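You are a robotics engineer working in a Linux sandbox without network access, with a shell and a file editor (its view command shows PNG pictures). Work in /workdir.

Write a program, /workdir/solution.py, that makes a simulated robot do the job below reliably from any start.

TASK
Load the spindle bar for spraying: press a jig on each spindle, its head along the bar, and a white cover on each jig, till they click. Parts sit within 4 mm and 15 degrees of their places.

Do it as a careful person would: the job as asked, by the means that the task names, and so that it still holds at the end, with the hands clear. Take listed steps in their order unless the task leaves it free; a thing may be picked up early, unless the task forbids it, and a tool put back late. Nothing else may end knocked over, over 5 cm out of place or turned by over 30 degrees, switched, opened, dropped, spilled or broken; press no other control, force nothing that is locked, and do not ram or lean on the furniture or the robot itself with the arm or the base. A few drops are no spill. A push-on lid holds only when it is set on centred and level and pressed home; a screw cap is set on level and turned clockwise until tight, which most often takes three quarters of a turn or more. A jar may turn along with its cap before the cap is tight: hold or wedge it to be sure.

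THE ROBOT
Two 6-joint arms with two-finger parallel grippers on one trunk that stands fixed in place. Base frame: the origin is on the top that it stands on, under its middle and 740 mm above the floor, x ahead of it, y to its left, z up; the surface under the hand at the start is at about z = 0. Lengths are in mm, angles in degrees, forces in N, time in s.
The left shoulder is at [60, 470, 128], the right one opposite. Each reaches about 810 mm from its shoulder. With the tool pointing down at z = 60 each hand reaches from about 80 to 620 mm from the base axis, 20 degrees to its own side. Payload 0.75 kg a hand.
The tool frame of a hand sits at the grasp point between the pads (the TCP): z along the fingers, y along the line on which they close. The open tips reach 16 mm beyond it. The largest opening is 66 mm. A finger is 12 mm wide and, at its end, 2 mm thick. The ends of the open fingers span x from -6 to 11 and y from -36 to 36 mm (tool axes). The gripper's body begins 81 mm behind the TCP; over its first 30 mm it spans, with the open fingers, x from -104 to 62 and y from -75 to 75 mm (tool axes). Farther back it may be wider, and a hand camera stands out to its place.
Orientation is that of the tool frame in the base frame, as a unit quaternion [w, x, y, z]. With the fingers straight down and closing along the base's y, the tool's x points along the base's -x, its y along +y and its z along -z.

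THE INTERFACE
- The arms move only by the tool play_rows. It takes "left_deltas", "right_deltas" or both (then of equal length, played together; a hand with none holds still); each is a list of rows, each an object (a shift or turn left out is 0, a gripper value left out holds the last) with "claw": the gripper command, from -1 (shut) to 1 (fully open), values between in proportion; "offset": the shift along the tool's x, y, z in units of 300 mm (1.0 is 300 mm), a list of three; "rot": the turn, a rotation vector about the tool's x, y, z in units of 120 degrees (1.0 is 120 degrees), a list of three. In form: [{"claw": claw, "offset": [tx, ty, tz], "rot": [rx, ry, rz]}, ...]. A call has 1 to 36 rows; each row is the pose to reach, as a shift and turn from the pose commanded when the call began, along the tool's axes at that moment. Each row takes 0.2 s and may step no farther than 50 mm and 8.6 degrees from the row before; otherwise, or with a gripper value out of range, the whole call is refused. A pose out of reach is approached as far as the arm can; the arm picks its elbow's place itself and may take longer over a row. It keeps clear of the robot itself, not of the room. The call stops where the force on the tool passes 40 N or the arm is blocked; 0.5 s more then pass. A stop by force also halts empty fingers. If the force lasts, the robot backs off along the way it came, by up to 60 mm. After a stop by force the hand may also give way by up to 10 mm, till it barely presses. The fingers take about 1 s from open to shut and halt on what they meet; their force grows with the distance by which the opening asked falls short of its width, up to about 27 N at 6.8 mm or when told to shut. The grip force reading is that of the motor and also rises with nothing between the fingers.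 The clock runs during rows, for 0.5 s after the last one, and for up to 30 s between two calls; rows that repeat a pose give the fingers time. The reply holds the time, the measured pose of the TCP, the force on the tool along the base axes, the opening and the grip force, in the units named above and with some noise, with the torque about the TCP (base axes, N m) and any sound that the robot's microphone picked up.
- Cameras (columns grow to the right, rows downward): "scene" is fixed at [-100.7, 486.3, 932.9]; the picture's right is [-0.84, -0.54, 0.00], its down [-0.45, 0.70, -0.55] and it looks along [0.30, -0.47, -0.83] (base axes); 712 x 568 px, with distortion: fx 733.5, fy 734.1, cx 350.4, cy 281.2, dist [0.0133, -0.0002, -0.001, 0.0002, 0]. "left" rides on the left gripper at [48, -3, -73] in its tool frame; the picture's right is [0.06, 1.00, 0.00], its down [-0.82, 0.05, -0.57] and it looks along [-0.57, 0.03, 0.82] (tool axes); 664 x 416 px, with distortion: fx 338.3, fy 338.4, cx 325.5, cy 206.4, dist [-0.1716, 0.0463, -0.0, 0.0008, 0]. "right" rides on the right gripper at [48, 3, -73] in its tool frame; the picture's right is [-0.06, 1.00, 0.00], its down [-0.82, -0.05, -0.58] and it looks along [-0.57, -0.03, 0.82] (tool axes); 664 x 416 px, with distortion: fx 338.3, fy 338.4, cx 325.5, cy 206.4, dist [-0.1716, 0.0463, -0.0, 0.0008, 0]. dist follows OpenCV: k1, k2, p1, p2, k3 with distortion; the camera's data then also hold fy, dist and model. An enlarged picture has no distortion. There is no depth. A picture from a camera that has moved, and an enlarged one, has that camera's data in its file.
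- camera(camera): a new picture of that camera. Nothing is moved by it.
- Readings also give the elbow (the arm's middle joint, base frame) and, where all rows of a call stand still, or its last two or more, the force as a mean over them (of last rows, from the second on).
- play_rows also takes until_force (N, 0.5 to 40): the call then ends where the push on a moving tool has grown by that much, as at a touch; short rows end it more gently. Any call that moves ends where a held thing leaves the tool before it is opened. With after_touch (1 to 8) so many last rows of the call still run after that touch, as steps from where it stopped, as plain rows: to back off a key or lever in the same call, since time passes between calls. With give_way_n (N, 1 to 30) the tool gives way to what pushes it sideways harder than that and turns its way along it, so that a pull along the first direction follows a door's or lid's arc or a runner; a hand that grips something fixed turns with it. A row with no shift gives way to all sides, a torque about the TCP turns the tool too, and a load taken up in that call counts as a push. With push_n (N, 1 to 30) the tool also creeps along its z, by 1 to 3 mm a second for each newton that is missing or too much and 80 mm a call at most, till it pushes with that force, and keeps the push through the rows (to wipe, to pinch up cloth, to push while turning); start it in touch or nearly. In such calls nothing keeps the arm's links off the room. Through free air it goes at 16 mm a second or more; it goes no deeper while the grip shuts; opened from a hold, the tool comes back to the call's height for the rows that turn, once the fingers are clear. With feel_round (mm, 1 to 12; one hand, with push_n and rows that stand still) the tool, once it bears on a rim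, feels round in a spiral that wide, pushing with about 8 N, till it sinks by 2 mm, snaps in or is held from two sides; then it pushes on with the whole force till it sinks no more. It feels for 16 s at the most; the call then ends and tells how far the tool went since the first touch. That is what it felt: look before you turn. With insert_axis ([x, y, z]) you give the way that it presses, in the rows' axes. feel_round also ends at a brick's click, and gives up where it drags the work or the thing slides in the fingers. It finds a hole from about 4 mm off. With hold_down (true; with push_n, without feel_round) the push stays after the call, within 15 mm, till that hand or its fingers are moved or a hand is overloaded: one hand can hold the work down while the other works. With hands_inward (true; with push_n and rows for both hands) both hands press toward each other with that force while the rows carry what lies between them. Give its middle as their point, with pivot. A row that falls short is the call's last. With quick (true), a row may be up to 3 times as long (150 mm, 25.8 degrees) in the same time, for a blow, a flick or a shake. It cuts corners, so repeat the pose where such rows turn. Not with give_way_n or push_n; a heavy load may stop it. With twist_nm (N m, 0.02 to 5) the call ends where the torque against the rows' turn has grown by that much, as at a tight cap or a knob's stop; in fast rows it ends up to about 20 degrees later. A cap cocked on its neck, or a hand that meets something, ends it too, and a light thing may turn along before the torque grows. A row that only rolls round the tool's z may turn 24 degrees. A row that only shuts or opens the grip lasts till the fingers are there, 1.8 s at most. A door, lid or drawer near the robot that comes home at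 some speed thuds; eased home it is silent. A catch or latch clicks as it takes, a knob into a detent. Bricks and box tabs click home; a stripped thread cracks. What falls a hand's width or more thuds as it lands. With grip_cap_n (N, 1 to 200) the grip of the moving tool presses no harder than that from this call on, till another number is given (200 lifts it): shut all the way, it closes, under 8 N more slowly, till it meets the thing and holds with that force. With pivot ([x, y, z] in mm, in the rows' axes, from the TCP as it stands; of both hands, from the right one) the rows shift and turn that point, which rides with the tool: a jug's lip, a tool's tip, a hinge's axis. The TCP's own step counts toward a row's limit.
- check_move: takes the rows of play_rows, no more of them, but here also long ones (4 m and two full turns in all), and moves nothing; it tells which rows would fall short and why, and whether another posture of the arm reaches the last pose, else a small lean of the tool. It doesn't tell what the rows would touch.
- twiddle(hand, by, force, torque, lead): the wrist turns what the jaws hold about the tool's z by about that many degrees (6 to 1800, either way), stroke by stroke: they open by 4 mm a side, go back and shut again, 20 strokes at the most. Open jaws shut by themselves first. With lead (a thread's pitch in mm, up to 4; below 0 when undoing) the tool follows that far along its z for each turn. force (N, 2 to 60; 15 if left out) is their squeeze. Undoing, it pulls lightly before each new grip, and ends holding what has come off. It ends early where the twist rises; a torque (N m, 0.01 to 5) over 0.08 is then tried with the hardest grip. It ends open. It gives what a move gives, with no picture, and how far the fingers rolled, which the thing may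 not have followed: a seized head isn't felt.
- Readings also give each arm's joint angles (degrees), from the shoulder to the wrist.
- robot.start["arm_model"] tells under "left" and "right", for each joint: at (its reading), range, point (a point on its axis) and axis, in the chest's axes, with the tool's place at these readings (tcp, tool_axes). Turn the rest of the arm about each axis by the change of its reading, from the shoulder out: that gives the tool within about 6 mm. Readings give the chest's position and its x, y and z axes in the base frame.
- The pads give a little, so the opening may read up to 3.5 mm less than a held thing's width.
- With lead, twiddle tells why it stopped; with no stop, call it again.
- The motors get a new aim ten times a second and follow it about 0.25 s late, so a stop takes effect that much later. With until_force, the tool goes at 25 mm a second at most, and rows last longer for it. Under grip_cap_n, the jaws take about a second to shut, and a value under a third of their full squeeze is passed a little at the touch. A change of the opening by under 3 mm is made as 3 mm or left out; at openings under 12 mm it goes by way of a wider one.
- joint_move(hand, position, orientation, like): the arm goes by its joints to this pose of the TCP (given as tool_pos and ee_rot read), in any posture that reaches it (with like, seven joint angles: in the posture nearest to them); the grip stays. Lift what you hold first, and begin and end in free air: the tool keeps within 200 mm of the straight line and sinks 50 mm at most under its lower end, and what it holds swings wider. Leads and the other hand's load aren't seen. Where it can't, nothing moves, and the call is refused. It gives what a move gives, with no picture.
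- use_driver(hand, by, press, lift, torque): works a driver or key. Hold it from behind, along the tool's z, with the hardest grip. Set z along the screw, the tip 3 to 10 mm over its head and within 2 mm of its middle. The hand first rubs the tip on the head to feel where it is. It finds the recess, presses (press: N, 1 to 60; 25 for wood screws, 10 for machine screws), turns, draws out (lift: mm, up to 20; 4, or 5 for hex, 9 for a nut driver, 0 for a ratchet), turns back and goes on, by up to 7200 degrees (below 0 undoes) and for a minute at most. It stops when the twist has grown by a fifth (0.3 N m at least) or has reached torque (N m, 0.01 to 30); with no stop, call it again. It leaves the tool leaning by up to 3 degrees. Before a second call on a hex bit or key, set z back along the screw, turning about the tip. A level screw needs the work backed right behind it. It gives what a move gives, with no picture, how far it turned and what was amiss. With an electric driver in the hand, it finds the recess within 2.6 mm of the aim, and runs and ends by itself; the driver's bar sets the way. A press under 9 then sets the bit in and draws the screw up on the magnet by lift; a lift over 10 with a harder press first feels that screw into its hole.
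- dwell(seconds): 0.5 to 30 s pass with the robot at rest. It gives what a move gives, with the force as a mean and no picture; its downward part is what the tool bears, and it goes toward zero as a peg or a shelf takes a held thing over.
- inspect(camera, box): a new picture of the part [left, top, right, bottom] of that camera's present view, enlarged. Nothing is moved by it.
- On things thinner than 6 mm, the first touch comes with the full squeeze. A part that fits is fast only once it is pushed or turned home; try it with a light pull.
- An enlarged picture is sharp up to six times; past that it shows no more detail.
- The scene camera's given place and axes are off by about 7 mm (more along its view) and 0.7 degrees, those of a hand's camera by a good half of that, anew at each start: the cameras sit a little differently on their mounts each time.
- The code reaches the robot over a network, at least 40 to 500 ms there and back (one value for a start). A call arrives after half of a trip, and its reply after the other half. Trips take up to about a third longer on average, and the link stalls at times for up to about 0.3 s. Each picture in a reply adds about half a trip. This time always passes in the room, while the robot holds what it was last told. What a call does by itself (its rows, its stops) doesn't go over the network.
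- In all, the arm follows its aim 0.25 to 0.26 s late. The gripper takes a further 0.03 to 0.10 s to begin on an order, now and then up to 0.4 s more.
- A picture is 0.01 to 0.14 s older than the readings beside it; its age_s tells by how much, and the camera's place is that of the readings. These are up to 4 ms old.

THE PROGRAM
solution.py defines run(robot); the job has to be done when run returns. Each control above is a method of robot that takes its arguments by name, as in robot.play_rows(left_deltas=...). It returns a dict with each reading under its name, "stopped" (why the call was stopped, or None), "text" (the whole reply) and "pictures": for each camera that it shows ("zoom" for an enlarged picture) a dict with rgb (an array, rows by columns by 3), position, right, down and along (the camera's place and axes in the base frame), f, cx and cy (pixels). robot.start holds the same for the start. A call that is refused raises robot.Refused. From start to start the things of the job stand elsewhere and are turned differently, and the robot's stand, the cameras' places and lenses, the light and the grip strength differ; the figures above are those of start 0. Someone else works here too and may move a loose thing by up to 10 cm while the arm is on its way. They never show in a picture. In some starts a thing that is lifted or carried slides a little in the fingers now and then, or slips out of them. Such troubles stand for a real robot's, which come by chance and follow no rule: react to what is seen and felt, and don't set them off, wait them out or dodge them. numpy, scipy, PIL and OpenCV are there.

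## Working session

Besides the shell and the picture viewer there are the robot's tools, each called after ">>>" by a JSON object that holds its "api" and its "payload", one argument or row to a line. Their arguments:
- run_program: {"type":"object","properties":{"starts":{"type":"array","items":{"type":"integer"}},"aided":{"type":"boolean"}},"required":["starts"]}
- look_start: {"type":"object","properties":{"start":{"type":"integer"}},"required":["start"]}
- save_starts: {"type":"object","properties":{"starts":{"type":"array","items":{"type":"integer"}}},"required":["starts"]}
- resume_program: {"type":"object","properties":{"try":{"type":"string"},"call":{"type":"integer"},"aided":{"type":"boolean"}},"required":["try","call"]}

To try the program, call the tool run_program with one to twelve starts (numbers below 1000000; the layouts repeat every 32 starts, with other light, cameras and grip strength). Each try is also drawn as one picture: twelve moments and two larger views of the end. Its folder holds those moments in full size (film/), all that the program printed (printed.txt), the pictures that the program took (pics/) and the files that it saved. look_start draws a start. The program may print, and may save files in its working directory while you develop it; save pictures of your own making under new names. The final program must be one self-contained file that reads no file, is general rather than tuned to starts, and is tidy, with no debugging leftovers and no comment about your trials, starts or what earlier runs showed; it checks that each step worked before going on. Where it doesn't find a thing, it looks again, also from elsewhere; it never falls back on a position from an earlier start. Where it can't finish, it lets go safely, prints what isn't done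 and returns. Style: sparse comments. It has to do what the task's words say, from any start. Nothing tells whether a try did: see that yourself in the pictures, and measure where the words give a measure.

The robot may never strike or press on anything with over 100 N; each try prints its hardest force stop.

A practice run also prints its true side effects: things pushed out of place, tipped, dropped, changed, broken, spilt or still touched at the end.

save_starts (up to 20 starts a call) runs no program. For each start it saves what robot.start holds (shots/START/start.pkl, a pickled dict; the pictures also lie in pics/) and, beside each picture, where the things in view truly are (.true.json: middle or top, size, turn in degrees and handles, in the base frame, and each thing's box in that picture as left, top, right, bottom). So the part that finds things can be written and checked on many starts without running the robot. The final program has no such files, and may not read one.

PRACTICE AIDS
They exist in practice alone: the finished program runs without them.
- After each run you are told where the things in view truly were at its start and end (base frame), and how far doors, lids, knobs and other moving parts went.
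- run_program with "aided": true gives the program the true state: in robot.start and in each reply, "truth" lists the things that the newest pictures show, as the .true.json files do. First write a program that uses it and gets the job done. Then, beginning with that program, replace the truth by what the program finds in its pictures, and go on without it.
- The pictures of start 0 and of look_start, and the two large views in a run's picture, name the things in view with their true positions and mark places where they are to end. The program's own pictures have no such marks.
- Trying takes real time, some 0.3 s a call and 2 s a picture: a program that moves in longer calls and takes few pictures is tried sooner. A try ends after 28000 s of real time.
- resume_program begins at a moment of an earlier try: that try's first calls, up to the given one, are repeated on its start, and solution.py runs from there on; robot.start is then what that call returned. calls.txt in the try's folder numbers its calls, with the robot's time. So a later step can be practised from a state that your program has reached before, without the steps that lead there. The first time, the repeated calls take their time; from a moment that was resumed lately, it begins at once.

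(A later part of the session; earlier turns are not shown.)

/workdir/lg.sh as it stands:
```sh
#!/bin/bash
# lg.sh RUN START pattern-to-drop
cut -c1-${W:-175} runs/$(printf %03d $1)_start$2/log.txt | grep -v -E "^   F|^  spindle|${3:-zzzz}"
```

```bash
cd /workdir && cat src/d_fit.py; ls runs/027_start68 | head -50
```

```text
# ---------------------------------------------------------------- finding things

GREEN, ORANGE, GREY, DARK, WHITE, PALE = range(6)


def ramp(value, zero, one):
    return np.clip((value - zero) / (one - zero), 0, 1)


def redness(rgb):
    return (rgb[..., 0] - rgb[..., 1]) / (rgb[..., 0] + rgb[..., 1] + 16)


def colour_classes(view):
    """How much each pixel belongs to each colour; the table's green is the reference."""
    rgb = cv2.GaussianBlur(view.rgb.astype(np.float32), (0, 0), 0.7)
    chroma, green, blue = redness(rgb), rgb[..., 1], rgb[..., 2]
    table = (chroma < -0.24) & (green > blue) & (view.free > 0)
    level, tint = (float(np.median(a[table])) for a in (green, chroma)) if table.sum() > 3000 else (120, -0.31)
    light = rgb.mean(2) / level
    greens, oranges = ramp(chroma, -0.11, -0.2), ramp(chroma, 0.03, 0.13)
    neutral = 1 - greens - oranges
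    darks, whites = neutral * ramp(light, 0.8, 0.55), neutral * ramp(light, 1.2, 1.5)
    pale = ramp(chroma, tint + 0.02, tint + 0.08) * ramp(chroma, -0.06, -0.13) * ramp(light, 0.7, 0.85)
    return np.dstack([greens, oranges, neutral - darks - whites, darks, whites, pale])


class Volume:
    """For each cell of a box, the mean colour classes that the views see through it."""

    def __init__(self, views, low, high, cell=3.0):
        self.low, self.cell = np.array(low, float), cell
        nx, ny, nz = self.size = np.ceil((np.array(high) - self.low) / cell).astype(int) + 1
        total = np.zeros((2, nz, nx, ny, 4), np.float32)
        for view in views:
            free = view.free.astype(np.float32)[..., None]
            layers = np.split(np.dstack([colour_classes(view) * free, free, free]), 2, axis=2)
            K = np.array([[view.model.f, 0, view.model.centre[0]], [0, view.model.f, view.model.centre[1]], [0, 0, 1]])
            P = K @ (view.from_base @ shift(self.low))[:3] * [cell, cell, cell, 1]
            depth = P[2, 0] * np.arange(nx)[:, None] + P[2, 1] * np.arange(ny) + P[2, 3]
            for k in range(nz):
                H = np.c_[P[:, 1], P[:, 0], P[:, 3] + k * P[:, 2]]
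                ahead = depth + k * P[2, 2]
                weight = ((ahead > 40) / (ahead ** 2 + 250 ** 2) * 250 ** 2).astype(np.float32)[..., None]
                for half, layer in zip(total, layers):
                    half[k] += weight * cv2.warpPerspective(layer, H, (ny, nx), flags=cv2.INTER_LINEAR | cv2.WARP_INVERSE_MAP)
        self.seen = np.moveaxis(total[1, ..., 3], 0, 2).copy()
        self.colours = [np.moveaxis(total[k // 4, ..., k % 4], 0, 2) / (self.seen + 0.1) for k in range(6)]

    def centres(self, index):
        return self.low + self.cell * index

    def erase(self, colour, near):
        """Takes a colour out of the cells for which near(points) holds."""
        index = np.argwhere(self.colours[colour] > 0.15)
        self.colours[colour][tuple(index[near(self.centres(index))].T)] = 0

    def search(self, template, seeds, rotations, count):
        """The best distinct poses of a template, a list of (points, weights by colour)."""
        pad = int(max(norm(points, axis=1).max() for points, _ in template) / self.cell) + 2
        reach = np.array([pad, pad, pad if len(rotations) > len(YAWS) else 16])
        low, high = seeds.min(0) - reach, seeds.max(0) + reach + 1
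        crop = tuple(slice(max(a, 0), b) for a, b in zip(low, high))
        margins = np.c_[np.maximum(-low, 0), np.maximum(high - self.size, 0)]
        strides = np.array([(high - low)[1] * (high - low)[2], (high - low)[2], 1])
        origins = ((seeds - low) @ strides).astype(np.int32)
        score = np.zeros((len(rotations), len(seeds)), np.float32)
        for points, weights in template:
            field = np.pad(sum(w * self.colours[colour][crop] for colour, w in weights.items()), margins, "edge").ravel()
            offsets = (np.rint(points @ rotations.swapaxes(1, 2) / self.cell) @ strides).astype(np.int32)
            for row, offset in zip(score, offsets):
                row += field[offset[:, None] + origins].mean(0)
        sample_size = min(4000, score.size - 1)
        rotation, seed = np.nonzero(score >= np.partition(score.ravel(), -sample_size)[-sample_size])
        order = np.argsort(-score[rotation, seed])
        poses, found = pose(rotations[rotation[order]], self.centres(seeds[seed[order]])), []
        while len(poses) and len(found) < count:
            found.append(poses[0])
            moved, turned = gap(poses, poses[0])
            poses = poses[moved / 14 + turned / 40 > 1]
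        return found


def outline(shape, T, view, limit=220):
    """Points of a shape's outline that a view shows, with the outward directions there."""
    ray = shape.edge_at - apply(inv(T), view.eye)
    normal = np.cross(ray, shape.edge_along)
    a, b = (np.einsum("ij,ij->i", normal, side) for side in (shape.side_a, shape.side_b))
    pick = np.flatnonzero(a * b > 0)
    pick = pick[view.shows(view.project(apply(T, shape.edge_at[pick])))]
    length = np.cumsum(norm(normal[pick], axis=1) / norm(ray[pick], axis=1))
    if len(pick):
        pick = pick[np.unique(length // max(2.0, length[-1] / limit), return_index=True)[1]]
    at, ray, normal = shape.edge_at[pick], unit(ray[pick]), -np.sign(a[pick, None]) * unit(normal[pick])
    outer = np.ones(len(at), bool)
    if shape.field is not None:
        keep = ~shape.hides(at + 1.5 * normal, -ray)
        at, ray, normal = at[keep], ray[keep], normal[keep]
        outer = ~shape.hides(at + 1.5 * normal, ray)
    return apply(T, at), normal @ T[:3, :3].T, np.cross(ray, normal) @ T[:3, :3].T, outer


def edge_profiles(shape, T, view, reach):
    """Colour profiles across a shape's outline in a view."""
    at, normal, along, outer = outline(shape, T, view)
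    pixels = view.project(at)
    tangent = unit(view.project(at + along) - pixels)
    across = tangent[:, ::-1] * [1, -1]
    scale = np.sum((view.project(at + normal) - pixels) * across, 1)
    across, scale = across * np.sign(scale)[:, None], np.abs(scale) + 1e-6
    step = np.maximum(0.7, reach * scale / 9)
    line = pixels[:, None] + (step[:, None] * np.arange(-11, 12))[..., None] * across[:, None]
    profile = sum(sample(view.rgb, line + k * tangent[:, None]).astype(np.float32) for k in (-1, 0, 1)) / 3
    return at, normal, outer, scale, step, profile, view.shows(line)


def edge_candidates(profile, shown):
    """Where along each profile there are edges with no table on their inner side, and how sure each one is."""
    rise = norm(profile[:, 2:] - profile[:, :-2], axis=2) / (profile[:, 1:-1].mean(2) + 60)
    before, here, after = rise[:, :-2], rise[:, 1:-1], rise[:, 2:]
    place = np.arange(-9, 10) + 0.5 * (after - before) / np.maximum(2 * here - before - after, 1e-6)
    sure = here ** 2 / (here ** 2 + 0.1 ** 2) * (here >= before) * (here > after) * shown[:, :-4] * shown[:, 4:]
    return place, sure * ramp(redness(profile[:, :-4]), -0.26, -0.17)


def solidity(shape, T, views):
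    """Falls to 0 where the table shows in the place of the shape."""
    points = apply(T, shape.points[::len(shape.points) // 100 + 1])
    pixels = [(view, view.project(points)) for view in views]
    colours = np.vstack([sample(view.rgb, at)[view.shows(at)] for view, at in pixels]).astype(np.float32)
    return ramp(np.sum(redness(colours) < -0.2) / (len(colours) + 1), 0.35, 0.07)


LOOSE, CLOSE, UPRIGHT = (20, 20, 20, 15, 15, 15), (4, 4, 4, 3, 3, 3), (0.3, 0.3, 5, 10, 10, 3)
LIKELY, SURE, PLAIN = 0.34, 0.42, 0.52       # scores of a fit


def fit(shape, T, views, spread=LOOSE, reaches=(7, 4, 2.5)):
    """Moves a shape until its outline lies on the pictures' edges. Returns the pose and the share that does.

    spread tells how far the first guess may be off: turns about, and shifts along, the shape's own axes.
    """
    if not views:
        return T, 0.0
    middle, start = shift(shape.centre), T
    stiffness = np.diag(np.array(spread, float) ** -2)
    for reach in reaches:
        at, normal, outer, scale, step, profile, shown = (
            np.concatenate(column) for column in zip(*(edge_profiles(shape, T, view, reach) for view in views)))
        if outer.sum() < 15:
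            return T, 0.0
        place, sure = edge_candidates(profile, shown)
        place = place * (step / scale)[:, None]
        arm, normal = apply(inv(T @ middle), at), normal @ T[:3, :3]
        J = np.c_[np.radians(np.cross(arm, normal)), normal]
        so_far = inv(start @ middle) @ T @ middle
        so_far = np.r_[rotvec(so_far[:3, :3]), so_far[:3, 3]]
        noise = (0.7 / scale) ** 2 + 0.5 ** 2
        x, rows = np.zeros(6), np.arange(len(at))
        for width in reach * np.array([0.55, 0.45, 0.35, 0.28, 0.2, 0.15]):
            miss = place - (J @ x)[:, None]
            likely = sure * np.exp(-0.5 * miss ** 2 / (noise + width ** 2)[:, None])
            best = likely.argmax(1)
            weight = likely[rows, best] * np.where(outer, 0.25, 0.1) / (noise + 0.3 * width ** 2)
            x += np.linalg.solve(J.T @ (J * weight[:, None]) + stiffness,
                                 J.T @ (weight * miss[rows, best]) - stiffness @ (so_far + x))
        T = T @ middle @ pose(rot(x[:3]), x[3:]) @ inv(middle)
    agree = (sure * np.exp(-0.5 * (place - (J @ x)[:, None]) ** 2 / (1.5 * noise)[:, None])).max(1)
    score = np.average(agree, weights=np.where(outer, 1, 0.3) * np.minimum(scale, 1.5))
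    return T, float(score if shape.field is None else score * solidity(shape, T, views))


def best_views(shape, T, views, count=8):
    points = apply(T, shape.points[::len(shape.points) // 60])
    merit = [view.shows(view.project(points)).mean() ** 2 / np.median(norm(points - view.eye, axis=1)) for view in views]
    return [views[k] for k in np.argsort(merit)[::-1][:count] if merit[k] > 0.1 * max(merit)]


def rim(x, y, z):
    return refine(box_sides((-x, x), (-y, y), (z, z)), max(x, y) / 6)[0]


def all_rotations(directions=240, rolls=16):
    k = np.arange(directions) + 0.5
    tilts = spin(2, 137.508 * k) @ spin(1, np.degrees(np.arccos(1 - 2 * k / directions)))
    return (tilts[:, None] @ spin(2, np.arange(rolls) * 360 / rolls)).reshape(-1, 3, 3)


ROTATIONS, YAWS = all_rotations(), spin(2, np.arange(0, 360, 2))

BAR.template = [(grid(np.linspace(-268, 268, 15), [-18, 0, 18], [16]), {GREY: 1, PALE: -1}),
                (rim(283, 33, 16), {GREY: -1}), (grid(PINS, [0], [24, 36]), {DARK: 1})]
RACK.template = [(rim(128, 14, 30), {WHITE: 1}), (rim(142, 27, 30), {WHITE: -1}), (grid(HOLES, [0], [30]), {DARK: 0.5})]
TRAY.template = [(rim(82, 60, 7), {PALE: 1}), (rim(95, 73, 7), {PALE: -1})]
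LEAFLET.template = [(grid(np.linspace(-203, 203, 15), [-7, -30], [3]), {WHITE: 1, GREEN: -0.5}),
                    (grid(np.linspace(-203, 203, 15), [6], [0]), {WHITE: -1, GREEN: 0.5}),
                    (grid([-204, 204], [-6, -12], [0]), {GREEN: -0.5}), (grid([-217, 217], [-4, -10], [0]), {GREEN: 0.5})]

# A part's template is centred on its anchor, a point that shows its colour from all sides.
JIG.colour, JIG.anchor, JIG.halo, JIG.flatness = ORANGE, np.array([0, 4.7, 55]), 8, 0.02
JIG.template = [(grid([0], [0], [3, 9, 15, 21, 27]), {DARK: 1, GREY: 0.4}),
                (np.array([(0, 0, 42), (0, 2.5, 48), (0, 4.7, 55), (0, 7, 62), (0, 9, 69)]), {ORANGE: 1}),
                (grid([-27, -14, 14, 27], [9], [72]), {ORANGE: 0.6, GREY: 0.2}),
                (grid([-28, -14, 14, 28], [-6, 7], [84, 95]), {ORANGE: 0.8, GREY: 0.8}),
                (np.vstack([grid([-13, 13], [3], [45, 58]), grid([-26, 26], [8], [60]), grid([-40, 40], [4], [75, 90])]), {ORANGE: -1})]
JIG.twins = pose(spin(2, [0, 180]))
COVER.colour, COVER.anchor, COVER.halo, COVER.flatness = WHITE, np.zeros(3), 13, 0.05
COVER.template = [(np.vstack([grid([-30, -15, 0, 15, 30], [-11, 11], [-9, 6]), grid([-30, -15, 0, 15, 30], [0], [13])]), {WHITE: 1, GREY: 0.5, GREEN: -1}),
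                  (np.vstack([grid([-24, 0, 24], [-20, 20], [0]), grid([-24, 0, 24], [0], [-22, 22]), grid([-43, 43], [-6, 6], [0])]), {WHITE: -1})]
COVER.twins = pose(spin(0, [0, 90, 180, 270]))


def find_fixture(shape, volume, colour, height, rises=(0,), rotations=YAWS[:90], where=None):
    """The pose of a thing that stands on the table and shows this colour above its origin."""
    floor = int(round(-volume.low[2] / volume.cell))
    layer = ndimage.uniform_filter(volume.colours[colour][:, :, floor + int(height / volume.cell)], 5)
    if where is not None:
        layer = layer * where(volume.centres(grid(*map(range, layer.shape), [floor]))).reshape(layer.shape)
    cells = np.argwhere(layer >= max(0.35 * layer.max(), np.quantile(layer, 0.8)))
    seeds = np.vstack([np.c_[cells, np.full(len(cells), floor + rise)] for rise in rises])
    return volume.search(shape.template, seeds, rotations, 1)[0]


def fit_tray(T, views):
    """The clear tray is a little less green than the table: moves its rim onto that step."""
    steps = grid(np.linspace(-6, 6, 9), np.linspace(-6, 6, 9), np.linspace(-4, 4, 5), np.linspace(-3, 3, 5))
    poses, contrast = T @ pose(spin(2, steps[:, 3]), steps[:, :3]), np.zeros(len(steps))
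    edge = refine(box_sides((-1, 1), (-1, 1), (14, 14)), 0.15)[0]
    for view in best_views(TRAY, T, views, 12):
        image = redness(cv2.GaussianBlur(view.rgb.astype(np.float32), (0, 0), 0.7))
        image[(image > -0.1) | (view.free == 0)] = np.nan
        inner, outer = (sample(image, view.project(apply(poses, edge * [88 + by, 66 + by, 1]))) for by in (-1.4, 1.4))
        contrast += np.nansum(np.clip(inner - outer, -0.05, 0.05), 1)
    return poses[contrast.argmax()]


def nearest_rest(shape, T):
    return max(shape.rests[:, 1], key=lambda rest: rest[2, :3] @ T[2, :3])


def flatten(shape, T):
    """The nearest pose in which the part lies flat, with the spread that is left to it."""
    centre = apply(T, shape.centre)
    rest = nearest_rest(shape, T)
    up = T[:3, :3] @ rest[2, :3]
    R = rot(unit(np.cross(up, UP)) * angle_between(up, UP)) @ T[:3, :3]
    level = np.abs(rest[2, :3]) > 0.9
    return pose(R, centre - R @ shape.centre), np.r_[np.where(level, 20, 0.7), np.full(3, 10)]


def refit(shape, T, views, loyalty=0.04):
    """Fits a part near T and in its look-alike poses. Lying flat is preferred, and T's own way up by loyalty."""
    found = []
    for twin, bonus in zip(shape.twins, (loyalty, 0, 0, 0)):
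        loose, score = fit(shape, T @ twin, views)
        flat, spread = flatten(shape, loose)
        flat, flat_score = fit(shape, flat, views, spread)
        found += [(score + bonus, loose, score), (flat_score + bonus + shape.flatness, flat, flat_score)]
    return max(found, key=lambda option: option[0])[1:]


def best_fit(shape, guesses, views, spread=LOOSE, count=10):
    near = best_views(shape, guesses[0], views, count)
    return max((fit(shape, guess, near, spread) for guess in guesses), key=lambda found: found[1])


def overlap(shape, A, B):
    return np.mean(shape.distance(apply(inv(A) @ B, shape.points)) < 2.5)


def find_parts(shape, volume, views, wanted, can_rest, found=()):
    """Poses and scores of loose parts, found one colour blob after the other."""
    found = list(found)
    template = [(points - shape.anchor, weights) for points, weights in shape.template]
    for _ in range(2 * (wanted - len(found)) + 6):
        blobs = ndimage.uniform_filter(volume.colours[shape.colour], 3)
        peak = np.array(np.unravel_index(blobs.argmax(), blobs.shape))
        if blobs.max() < 0.3 or sum(score > PLAIN for _, score in found) >= wanted:
            break
        seeds = np.argwhere(blobs > 0.5 * blobs.max())
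        seeds = seeds[norm(seeds - peak, axis=1) < 45 / volume.cell]
        seeds = seeds[np.argsort(-blobs[tuple(seeds.T)])[:1200:2]]
        guesses = [T @ shift(-shape.anchor) for T in volume.search(template, seeds, ROTATIONS, 10)]
        T = best_fit(shape, guesses, views, count=8)[0]
        T, score = refit(shape, T, best_views(shape, T, views, 10), 0)
        rivals = [other for other in found if overlap(shape, T, other[0]) > (0.3 if score > SURE else 0.15)]
        if score > LIKELY and can_rest(shape, T) and all(score > other[1] + 0.02 for other in rivals):
            found = [other for other in found if all(other is not rival for rival in rivals)] + [(T, score)]
            volume.erase(shape.colour, lambda points: shape.distance(apply(inv(T), points)) < shape.halo)
        else:
            volume.erase(shape.colour, lambda points: norm(points - volume.centres(peak), axis=1) < 25)
    return sorted(found, key=lambda part: -part[1])[:wanted]
calls.txt
film
film.png
log.txt
pics
printed.txt
shot000.jpg
shot001.jpg
shot002.jpg
shot003.jpg
shot004.jpg
shot005.jpg
shot006.jpg
shot007.jpg
shot008.jpg
shot009.jpg
shot010.jpg
shot011.jpg
shot012.jpg
shot013.jpg
shot014.jpg
shot015.jpg
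shot016.jpg
shot017.jpg
shot018.jpg
shot019.jpg
shot020.jpg
shot021.jpg
shot022.jpg
shot023.jpg
shot024.jpg
shot025.jpg
shot026.jpg
shot027.jpg
shot028.jpg
shot029.jpg
shot030.jpg
shot031.jpg
shot032.jpg
shot033.jpg
solution.py
```

```bash
cd /workdir && ./lg.sh 027 68 'spindle|   F |above| in \[|down|pushed' | cut -c1-220; cat sh.py; cat dev/replay.py
```

```text
import sys,cv2,numpy as np
ims=[]
for a in sys.argv[1:]:
    d,ks=a.split(':'); r,s=d.split('/')
    for k in ks.split(','):
        for n in (range(int(k.split('-')[0]),int(k.split('-')[1])+1) if '-' in k else [int(k)]):
            im=cv2.imread(f'/workdir/runs/{int(r):03d}_start{s}/shot{n:03d}.jpg'); im=cv2.resize(im,(300,300),interpolation=cv2.INTER_AREA); cv2.putText(im,d,(4,294),0,.5,(0,0,255),2); ims.append(im)
ims+=[ims[0]*0]*(-len(ims)%5)
cv2.imwrite('/workdir/v/a.jpg',np.vstack([np.hstack(ims[k:k+5]) for k in range(0,len(ims),5)]))
exec(open('/workdir/dev/load.py').read())
from PIL import Image
def pics(run):
    out=[]
    for f in glob.glob(f'/workdir/runs/{run}/pics/*.json'):
        n,side=os.path.basename(f)[:-5].split('_')[:2]
        if side in SIDES and int(n): out.append((int(n),side,f))
    return sorted(out)
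def loadpic(f):
    p=json.load(open(f)); p['rgb']=np.array(Image.open(f[:-5]+'.png').convert('RGB')); return p
def groups(run):
    P=pics(run); G=[[P[0]]]
    for a,b in zip(P,P[1:]):
        if b[0]-a[0]<=3 or (b[0]-a[0]<=5 and len(G[-1])>8): G[-1].append(b)
        else: G.append([b])
    return [g for g in G if len(g)>15]
def surveys(run):
    P=pics(run); out=[]; k=1
    while k<len(P):
        if P[k][1]=='right' and P[k-1][1]=='left' and k>=11 and all(p[1]=='left' for p in P[k-11:k]) and all(p[1]=='right' for p in P[k:k+11]) and P[k+10][0]-P[k-11][0]<75:
            out.append([p for p in P[max(0,k-13):k] if p[1]=='left']+[p for p in P[k:k+13] if p[1]=='right']); k+=12
        k+=1
    return out
def replay(run):
    s=int(run.split('start')[1]); start=startof(s) if os.path.exists(f'/workdir/shots/{s}') else None
    if start is None:
        start=dict(startof(s%32)); start['pictures']={x:loadpic(f'/workdir/runs/{run}/pics/000_{x}.json') for x in SIDES}
    models={x:Model(x,start) for x in SIDES}; S=surveys(run)
    mk=lambda L:[View(loadpic(f),models[x],66.) for n,x,f in L]
    f=f'/tmp/rep_{run}.pkl'; sc=Scene()
    if not os.path.exists(f):
        v0=mk(S[0]); calibrate(list(models.values()),v0); sc.read(v0); level=sc.level()
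        pickle.dump((level,[m.errors for m in models.values()],(sc.bar,sc.rack,sc.tray,sc.leaflet)),open(f,'wb'))
    level,errors,(sc.bar,sc.rack,sc.tray,sc.leaflet)=pickle.load(open(f,'rb')); sc.parts=[]
    for m,e in zip(models.values(),errors): m.level=level; m.set_errors(e)
    return sc,S,mk
log=lambda *a:None
diff=lambda A,B:np.r_[(inv(A)@B)[:3,3],rotvec((inv(A)@B)[:3,:3])]cut: runs/023_start68/log.txt: No such file or directory
```

```bash
cd /workdir && python sh.py 27/68:26-33 && echo ok
```

```text
ok
```

```bash
cd /workdir && cat lg.sh; grep -v -E '   F |above|^ in \[|spindle' runs/027_start68/log.txt | cut -c1-230
```

```text
#!/bin/bash
# lg.sh RUN START pattern-to-drop
cut -c1-${W:-175} runs/$(printf %03d $1)_start$2/log.txt | grep -v -E "^   F|^  spindle|${3:-zzzz}"
SURVEY 26 j[442, 363, 9]0.56 j[144, -12, 9]0.55 j[205, 130, 19]0.54 j[409, 166, 47]0.54 j[107, 160, 9]0.45 j[112, 134, 9]0.41 c[113, -103, 12]0.80 c[361, -305, 12]0.80 c[291, -24, 12]0.79 c[155, -294, 12]0.78 c[69, -224, 12]0.77 c
MOVE right jig [144.4 -12.4   9. ] 1 1.1 tip[ 0 -2 25] a[ 0.  -0.8 -0.6] x[ 0.   0.6 -0.8] 24.0 111.7
 examine 2 [ 0.4 -2.3  1.4 -0.2  0.3  0.1] [-0.  -0.4 -0.2 -1.4 -0.1 -0.2] 0.69
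[0][1] grasp [ 0.1 -0.4 -0.6 -0.   0.  -0.1] [ 0.3  1.7 -2.9] opening 10.6 12 [ 0.4  1.  -2.4 -0.3 -0.2 -0.2] [ 1.5  4.1 -0.2]
 in hand [ 1.   0.7  0.9  0.7 -0.2 -0.2] 0.71 0.71 10.6
[2] in hand [ 0.1  0.4  0.4  1.1 -0.   0.1] 0.85 0.85 10.6
[3] in hand [ 0.   0.5  0.1  0.6 -0.  -0.1] 0.86 0.86 10.6
[4] target [ 0.   0.7 -0.2] 0.75
   in [-0.5 -0.5 20.8 -0.2 -0.1  0.1] F [0.  0.2 0.8]
   down [-0.   0.7 -0.2 -0.2 -0.1  0. ] F [-1.1  0.8  1.7]
   !! right ['heard: snap'] None 194.6
   pushed [ 0.1  0.  -1.8  0.1  0.   0.2] F [-0.1  0.1  0.8]
 seat True [ 0.1 -0.9 -1.3 -0.5 -0.3 -0.4] 0.77
[5]MOVE left jig [442.2 363.    9. ] 3 3.3 tip[ 0 -1 25] a[ 0.  -0.7 -0.7] x[ 0.   0.7 -0.7] 24.0 60.3
 examine 2 [-0.1  0.7 -0.6 -0.2  0.5  0.3] [ 0.1 -0.5 -0.1 -0.8 -0.1  0.8] 0.76
[6][7] grasp [ 0.7 -0.2  0.3  0.1  0.1 -0.1] [ 3.6 -2.2 -2.4] opening 10.6 12 [ 0.5 -0.3  0.1 -0.   0.1 -0.1] [ 3.7 -0.9  0.1]
 in hand [-0.2  0.3  1.6  1.4  0.4  1.6] 0.78 0.78 10.6
[8] in hand [ 0.3  1.2 -2.8  1.  -0.8  0.3] 0.74 0.74 10.6
[9] in hand [ 0.1 -1.5 -1.1  0.2  0.1  1. ] 0.74 0.74 10.6
[10] target [ 0.5  0.4 -0. ] 0.94
   in [-0.6 -0.2 21.  -0.1 -0.  -0.1] F [ 0.2 -1.3  1.2]
   down [ 0.9  0.2  2.5 -0.2  0.4  0.3] F [ 1.3 -0.6  3.8]
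   !! left ['heard: snap'] None 266.2
   pushed [ 0.4 -0.2  0.2 -0.2  0.1  0.2] F [ 1.2  0.7 -0.1]
 seat True [ 0.6 -1.1 -1.   0.1 -0.1 -1.8] 0.79
[11]MOVE left jig [205.4 130.4  19.3] 2 5.7 tip[ 0 -2 25] a[ 0.  -0.8 -0.6] x[ 0.   0.6 -0.8] 24.0 270.8
 examine 2 [ 1.  -0.3  0.3 -0.4 -0.4  3.2] [-0.  -0.5 -0.1 -0.8  0.1  0.3] 0.67
[12][13] grasp [ 0.2  0.3 -0.1 -0.  -0.1  0. ] [-1.3  3.4  2. ] opening 10.6 12 [ 0.8 -0.5  0.5  0.2  0.1 -0.3] [0.5 3.6 2.1]
 in hand [-0.6  0.4  0.7  1.2  0.6  1.5] 0.94 0.94 10.6
[14] in hand [ 0.  -0.5 -0.3  1.3  0.1  0.9] 0.83 0.83 10.6
[15] in hand [-0.   0.3  0.2  0.1 -0.   0.5] 0.8 0.8 10.6
[16] target [ 0. -0. -0.] 0.0
   in [ 0.5 -0.6 20.1  0.2 -0.1 -0.2] F [ 0.7 -0.5  2.5]
   down [ 0.3 -0.1  1.5 -0.1 -0.1 -0. ] F [0.8 0.9 4.8]
   !! left ['heard: snap'] None 326.1
   pushed [ 0.7 -0.5 -0.6 -0.2 -0.1 -0. ] F [ 0.2  1.3 -0.6]
 seat True [ 0.4 -1.4 -1.8 -0.2 -0.1 -2.5] 0.79
[17]MOVE left jig [408.8 166.4  47.4] (array([385. , 403.3]), array([ 0., -1.,  0.])) 8.6 tip[ 0  1 27] a[0.4 0.6 0.7] x[ 0.4  0.6 -0.7] 24.0 330.6
 examine 2 [-0.3 -0.8  0.2  0.3 -0.7  1.8] [ 0.6  0.7  0.8  0.3 -0.1 -0.5] 0.68
[18][19] grasp [ 0.3  0.1  0.7 -0.4 -0.2 -0. ] [ 1.7 -0.8  3. ] opening 11.0 12 [ 1.1 -0.7  1.7 -0.1  0.1  0.2] [ 1.3 -1.   4.1]
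  leave [-0.3 -0.3  0.9] 21.5
 in hand [ 0.4 -0.8 -0.5 -0.8  0.5  0.8] 0.77 0.77 11.0
[20] in hand [-0.1  0.1  0.3 -0.9 -0.   2. ] 0.78 0.78 10.9
[21] down [ 0.3 -0.1 -1.1 -0.3  0.2 -0. ] [ 0.6  0.4 -3. ] 2.2 4.2
MOVE left jig [360.  360.   10.5] 4 0.6 tip[ 0  6 23] a[ 0.   0.9 -0.5] x[-0.  -0.5 -0.9] 24.0 381.0
 examine 2 [ 0.4 -1.2 -2.  -0.2 -0.5 -0.2] [ 0.  -1.3  0.5 -1.6 -0.1 -0.3] 0.77
[22][23] grasp [ 0.4  0.1  0.4  0.1  0.2 -0.1] [-0.2 -1.4  2. ] opening 10.6 12 [-0.1  0.3  0.9 -0.1  0.1 -0. ] [ 1.2 -2.3  4.9]
 in hand [-0.5  1.7  0.8  1.6  0.2  0.8] 0.77 0.77 10.6
[24] in hand [-0.   0.4 -0.1  0.2  0.1  1. ] 0.78 0.78 10.6
[25] in hand [-0.   0.4  0.   0.2  0.   0.2] 0.81 0.81 10.6
[26] target [0. 0. 0.] 0.0
   in [-0.4  0.4 22.2  0.1 -0.  -0.1] F [ 0.7 -1.5  1.9]
   down [-0.4  0.2  1.9  0.1  0.2 -0. ] F [0.5 0.8 4.5]
   !! left ['heard: snap'] None 426.7
   pushed [-0.6  0.4  0.7 -0.1  0.2 -0.4] F [ 1.  -0.8 -1. ]
 seat True [-0.6 -0.3  0.2 -1.8  0.1 -1.7] 0.81
[27]MOVE left jig [112.5 134.    9. ] 5 17.1 tip[ 0 -2 25] a[ 0.  -0.9 -0.5] x[ 0.   0.5 -0.9] 24.0 431.2
 examine 2 [ 0.5  6.   0.4  3.2 -0.3 -0.3] [ 0.1 -1.  -0.1 -0.6  0.2  0.9] 0.76
[28][29] grasp [-0.2 -0.7 -0.6  0.1 -0.   0.1] [-0.3  3.2  1.7] opening 10.6 12 [ 3.8 -0.4 -0.4 -0.1  0.6  0.4] [-0.3  3.2  3.9]
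  leave [-1.   0.   0.3] 30.6
 in hand [ 0.1  1.3 -0.7 -0.1 -0.3 -0.8] 0.78 0.78 10.6
[30]   !! left [] stopped in row 15 (left hand): the force on the tool passed its limit at 43 N (the readings are from after the stop); the commanded pose is now the measured one 467.0
TROUBLE Trouble stopped in row 15 (left hand): the force on the tool passed its limit at 43 N (the readings are from after the stop); the commanded pose is now the measured one
 REPLAN 5 0.5
 in hand [ 0.7  1.9 -1.1  2.4 -2.   2.4] 0.89 0.89 10.8
[31] in hand [-0.1  0.4  0.   0.4  0.2  1.2] 0.88 0.88 10.8
[32] target [ 0. -0.  0.] 0.0
   in [ 0.7 -1.7 20.9 -0.1  0.1  0.1] F [ 1.3 -1.2  1.8]
   down [ 0.7 -1.4  1.7 -0.5 -0.6 -0.1] F [0.4 0.6 6. ]
   !! left ['heard: snap'] None 497.8
   pushed [ 1.2 -1.8  1.  -0.3 -0.8 -0.5] F [ 0.5 -0.1 -0.1]
 seat True [ 0.5 -1.4  0.1 -0.2 -0.3  0.6] 0.81
[33]   !! left ['heard: pop'] None 506.4
  TURN 2 -0.0 -4.0
SURVEY 26 j30.58 j10.55 j20.59 j40.53 j[384, 223, 88]0.51 j50.31 c[113, -103, 12]0.81 c[291, -24, 12]0.81 c[70, -224, 12]0.78 c[156, -293, 12]0.78 c[361, -305, 12]0.73 c[319, 77, 12]0.73
SURVEY 26 j30.53 j10.57 j20.55 j40.54 j[385, 223, 88]0.52 j50.30 c[156, -293, 12]0.80 c[361, -306, 12]0.77 c[291, -24, 12]0.77 c[113, -103, 12]0.77 c[319, 77, 12]0.73 c[69, -224, 12]0.72
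SURVEY 25 j30.53 j10.56 j20.56 j40.49 j50.36 c[156, -294, 12]0.78 c[291, -24, 12]0.78 c[113, -103, 12]0.77 c[361, -305, 12]0.77 c[69, -224, 12]0.75 c[319, 77, 12]0.73
SURVEY 26 j30.54 j10.57 j20.58 j40.51 j[385, 222, 87]0.50 j50.29 c[156, -294, 12]0.79 c[361, -305, 12]0.78 c[112, -103, 12]0.78 c[291, -24, 12]0.77 c[69, -224, 12]0.75 c[319, 77, 12]0.70
```

View /workdir/v/a.jpg

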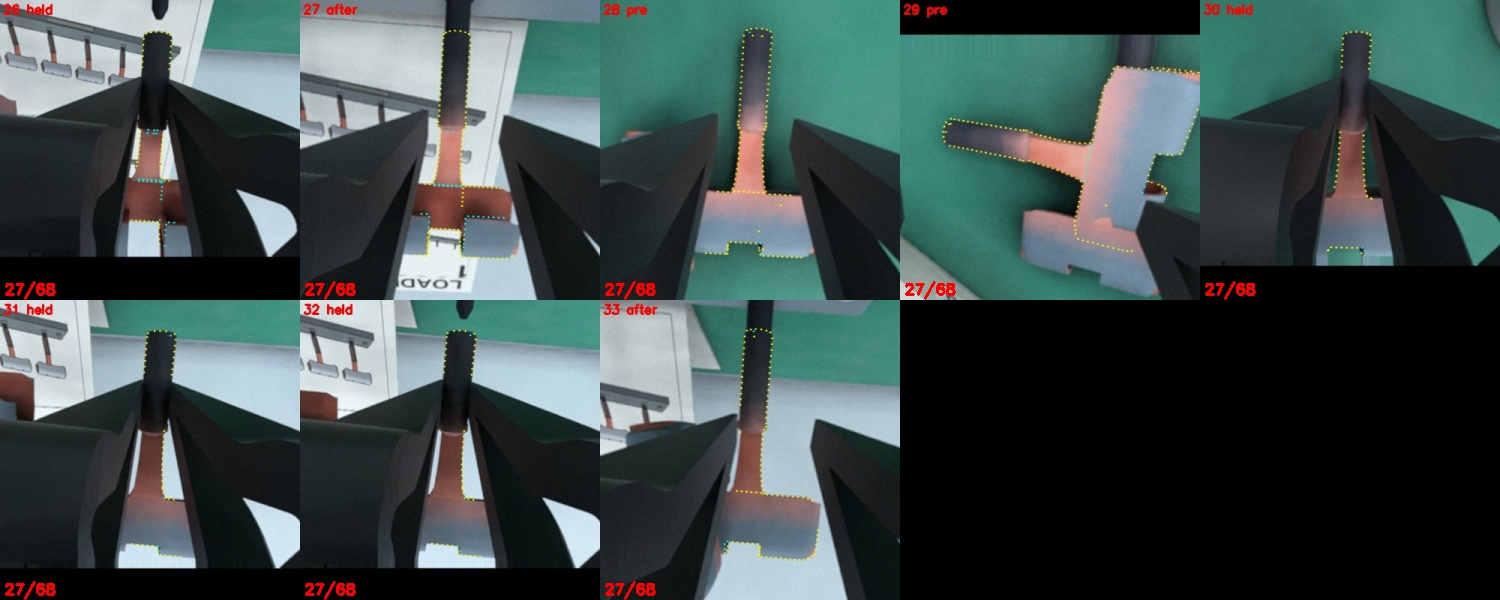

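```bash
cd /workdir && ls runs/027_start68/film; grep -n -E "camera" runs/027_start68/calls.txt | sed -n 50,64p; tail -n +1 runs/027_start68/calls.txt | awk 'NR>=225 && NR<=275' | cut -c1-150
```

```text
00_0s.png
01_36s.png
02_60s.png
03_99s.png
04_174s.png
05_217s.png
06_304s.png
07_381s.png
08_530s.png
09_767s.png
10_854s.png
11_994s.png
214:214 391.8 s camera
220:220 400.9 s camera
223:223 408.3 s camera
225:225 410.0 s camera
242:242 431.6 s camera
244:244 435.9 s camera
248:248 446.6 s camera
256:256 458.4 s camera
264:264 475.4 s camera
266:266 477.1 s camera
286:286 502.6 s camera
290:290 513.2 s camera
292:292 515.3 s camera
294:294 519.2 s camera
296:296 521.7 s camera
225 410.0 s camera
226 411.4 s play_rows
227 412.6 s play_rows
228 413.8 s play_rows
229 415.1 s play_rows
230 416.3 s play_rows
231 417.5 s play_rows
232 418.7 s play_rows
233 419.9 s play_rows
234 421.1 s play_rows
235 422.5 s play_rows
236 423.9 s play_rows
237 425.3 s play_rows
238 426.7 s play_rows
239 427.8 s joint_move
240 429.2 s play_rows
241 431.2 s play_rows
242 431.6 s camera
243 435.5 s play_rows
244 435.9 s camera
245 439.9 s play_rows
246 443.9 s play_rows
247 446.3 s play_rows
248 446.6 s camera
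249 448.7 s play_rows
250 450.0 s play_rows
251 451.2 s play_rows
252 452.4 s play_rows
253 454.0 s play_rows
254 455.7 s play_rows
255 458.1 s play_rows
256 458.4 s camera
257 462.9 s play_rows
258 467.0 s play_rows
259 468.3 s play_rows
260 469.3 s joint_move
261 471.5 s play_rows
262 472.9 s play_rows
263 475.1 s play_rows
264 475.4 s camera
265 476.8 s play_rows
266 477.1 s camera
267 478.5 s play_rows
268 479.7 s play_rows
269 480.9 s play_rows
270 482.1 s play_rows
271 483.4 s play_rows
272 484.6 s play_rows
273 485.8 s play_rows
274 487.2 s play_rows
275 488.4 s play_rows
```

```bash
cd /workdir && ls runs/027_start68/pics | grep -E '^(24[48]|256|26[46]|286|29[0246])_' ; python - <<'E'
import cv2,numpy as np,glob
d='/workdir/runs/027_start68/'
fs=[glob.glob(d+f'pics/{n}_left.png')[0] for n in (244,256,264,286)]
ims=[cv2.imread(f) for f in fs]
a=np.vstack([np.hstack(ims[:2]),np.hstack(ims[2:])])
cv2.imwrite('/workdir/v/b.jpg',a)
f=[cv2.imread(d+'film/'+n) for n in ('07_381s.png','08_530s.png')]
print(f[0].shape)
cv2.imwrite('/workdir/v/c.jpg',np.hstack(f))
E
```

```text
248_left.json
248_left.png
256_left.json
256_left.png
286_left.json
286_left.pngTraceback (most recent call last):
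  File "<stdin>", line 3, in <module>
IndexError: list index out of range
```

```bash
cd /workdir && ls runs/027_start68/pics | grep png | awk -F_ '$1>235 && $1<300' | tr '\n' ' ' ; python - <<'E'
import cv2,numpy as np,glob
d='/workdir/runs/027_start68/'
fs=[f for f in sorted(glob.glob(d+'pics/*_left.png')) if 240<int(f.split('/')[-1].split('_')[0])<290]
print(fs)
ims=[cv2.imread(f) for f in fs][:6]
ims+=[ims[0]*0]*(6-len(ims))
a=np.vstack([np.hstack(ims[:2]),np.hstack(ims[2:4]),np.hstack(ims[4:6])])
cv2.imwrite('/workdir/v/b.jpg',a)
f=[cv2.imread(d+'film/'+n) for n in ('07_381s.png','08_530s.png')]
print(f[0].shape)
cv2.imwrite('/workdir/v/c.jpg',np.hstack(f))
E
```

```text
248_left.png 250_left.png 256_left.png 260_left.png 262_left.png 280_left.png 282_left.png 286_left.png 295_left.png ['/workdir/runs/027_start68/pics/248_left.png', '/workdir/runs/027_start68/pics/250_left.png', '/workdir/runs/027_start68/pics/256_left.png', '/workdir/runs/027_start68/pics/260_left.png', '/workdir/runs/027_start68/pics/262_left.png', '/workdir/runs/027_start68/pics/280_left.png', '/workdir/runs/027_start68/pics/282_left.png', '/workdir/runs/027_start68/pics/286_left.png']
(400, 640, 3)
```

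View /workdir/v/b.jpg

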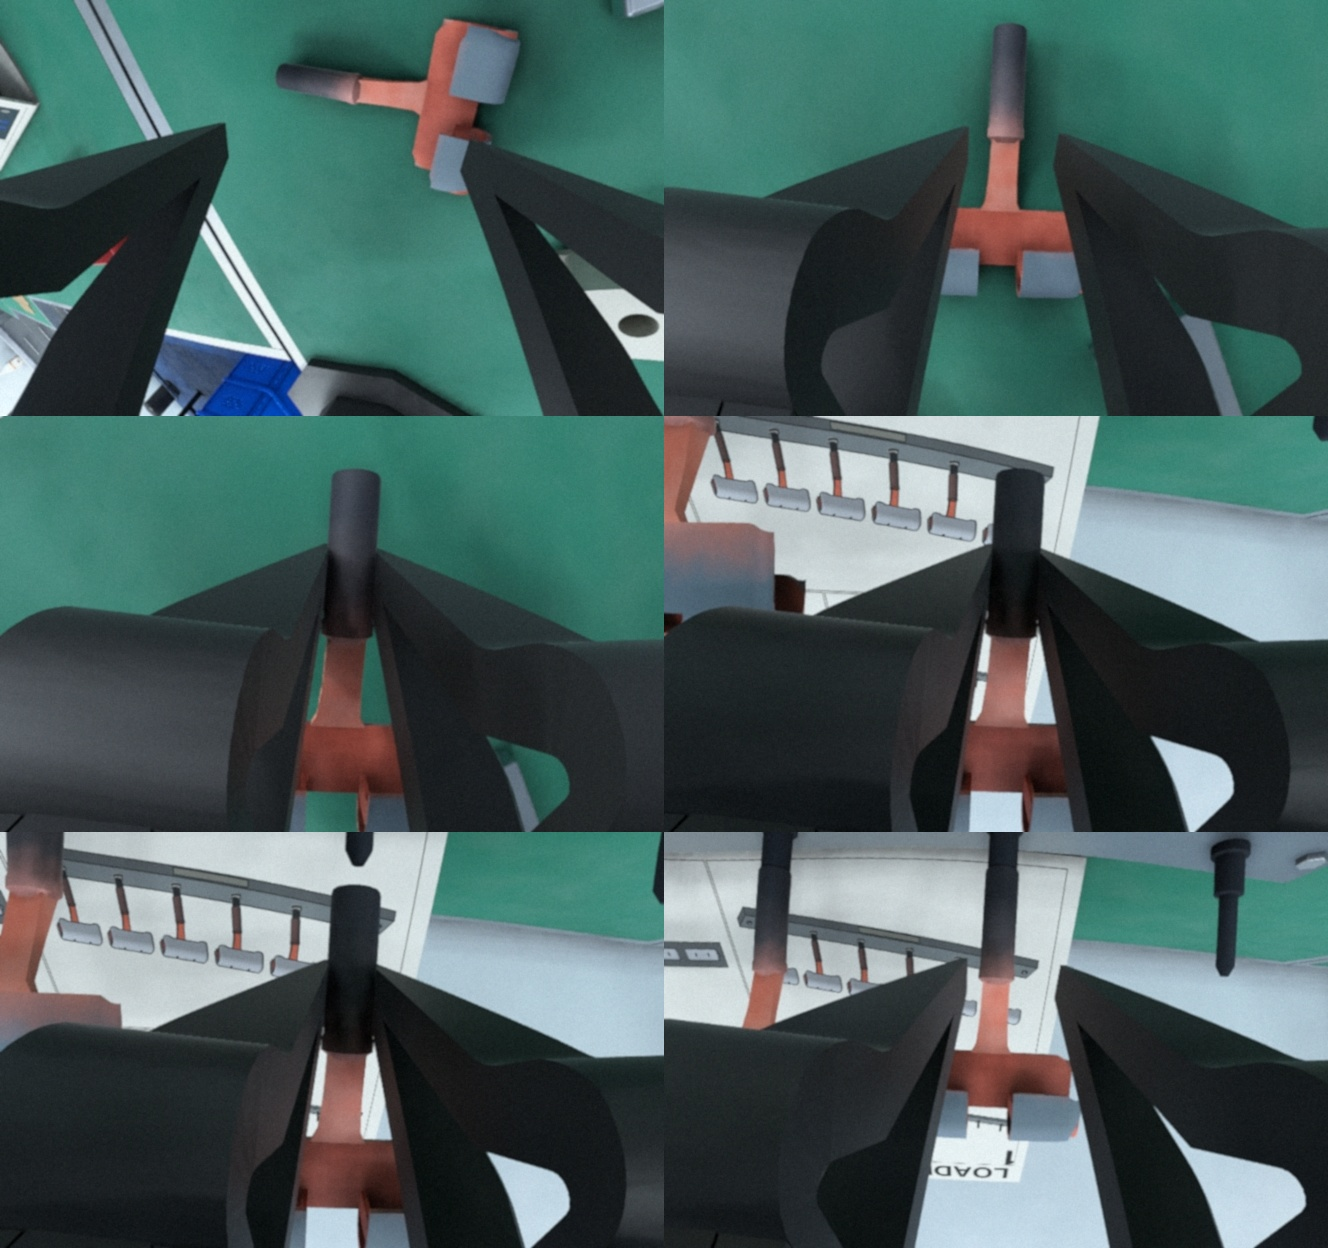

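View /workdir/v/c.jpg

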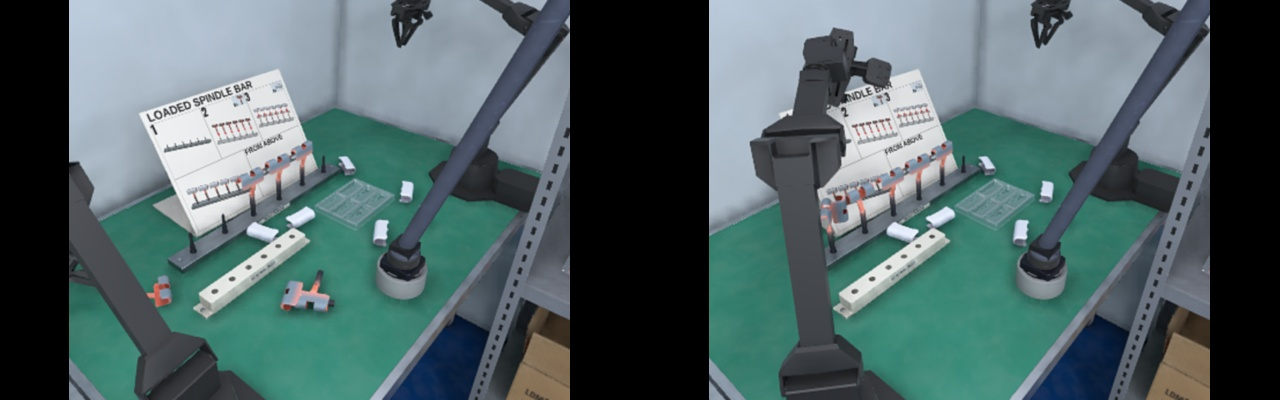

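```bash
cd /workdir && python - <<'E'
import cv2,numpy as np,glob
d='/workdir/runs/027_start68/'
fs=[f for f in sorted(glob.glob(d+'pics/*_left.png')) if 281<int(f.split('/')[-1].split('_')[0])<340]
print(fs)
ims=[cv2.imread(f) for f in fs][:6]
ims+=[ims[0]*0]*(6-len(ims))
a=np.vstack([np.hstack(ims[:2]),np.hstack(ims[2:4]),np.hstack(ims[4:6])])
cv2.imwrite('/workdir/v/b.jpg',a)
E
ls shots/4 shots/68 2>/dev/null
```

```text
['/workdir/runs/027_start68/pics/282_left.png', '/workdir/runs/027_start68/pics/286_left.png', '/workdir/runs/027_start68/pics/295_left.png', '/workdir/runs/027_start68/pics/304_left.png', '/workdir/runs/027_start68/pics/306_left.png', '/workdir/runs/027_start68/pics/327_left.png', '/workdir/runs/027_start68/pics/331_left.png', '/workdir/runs/027_start68/pics/333_left.png', '/workdir/runs/027_start68/pics/335_left.png', '/workdir/runs/027_start68/pics/337_left.png', '/workdir/runs/027_start68/pics/339_left.png']
shots/4:
pics
start.pkl
```

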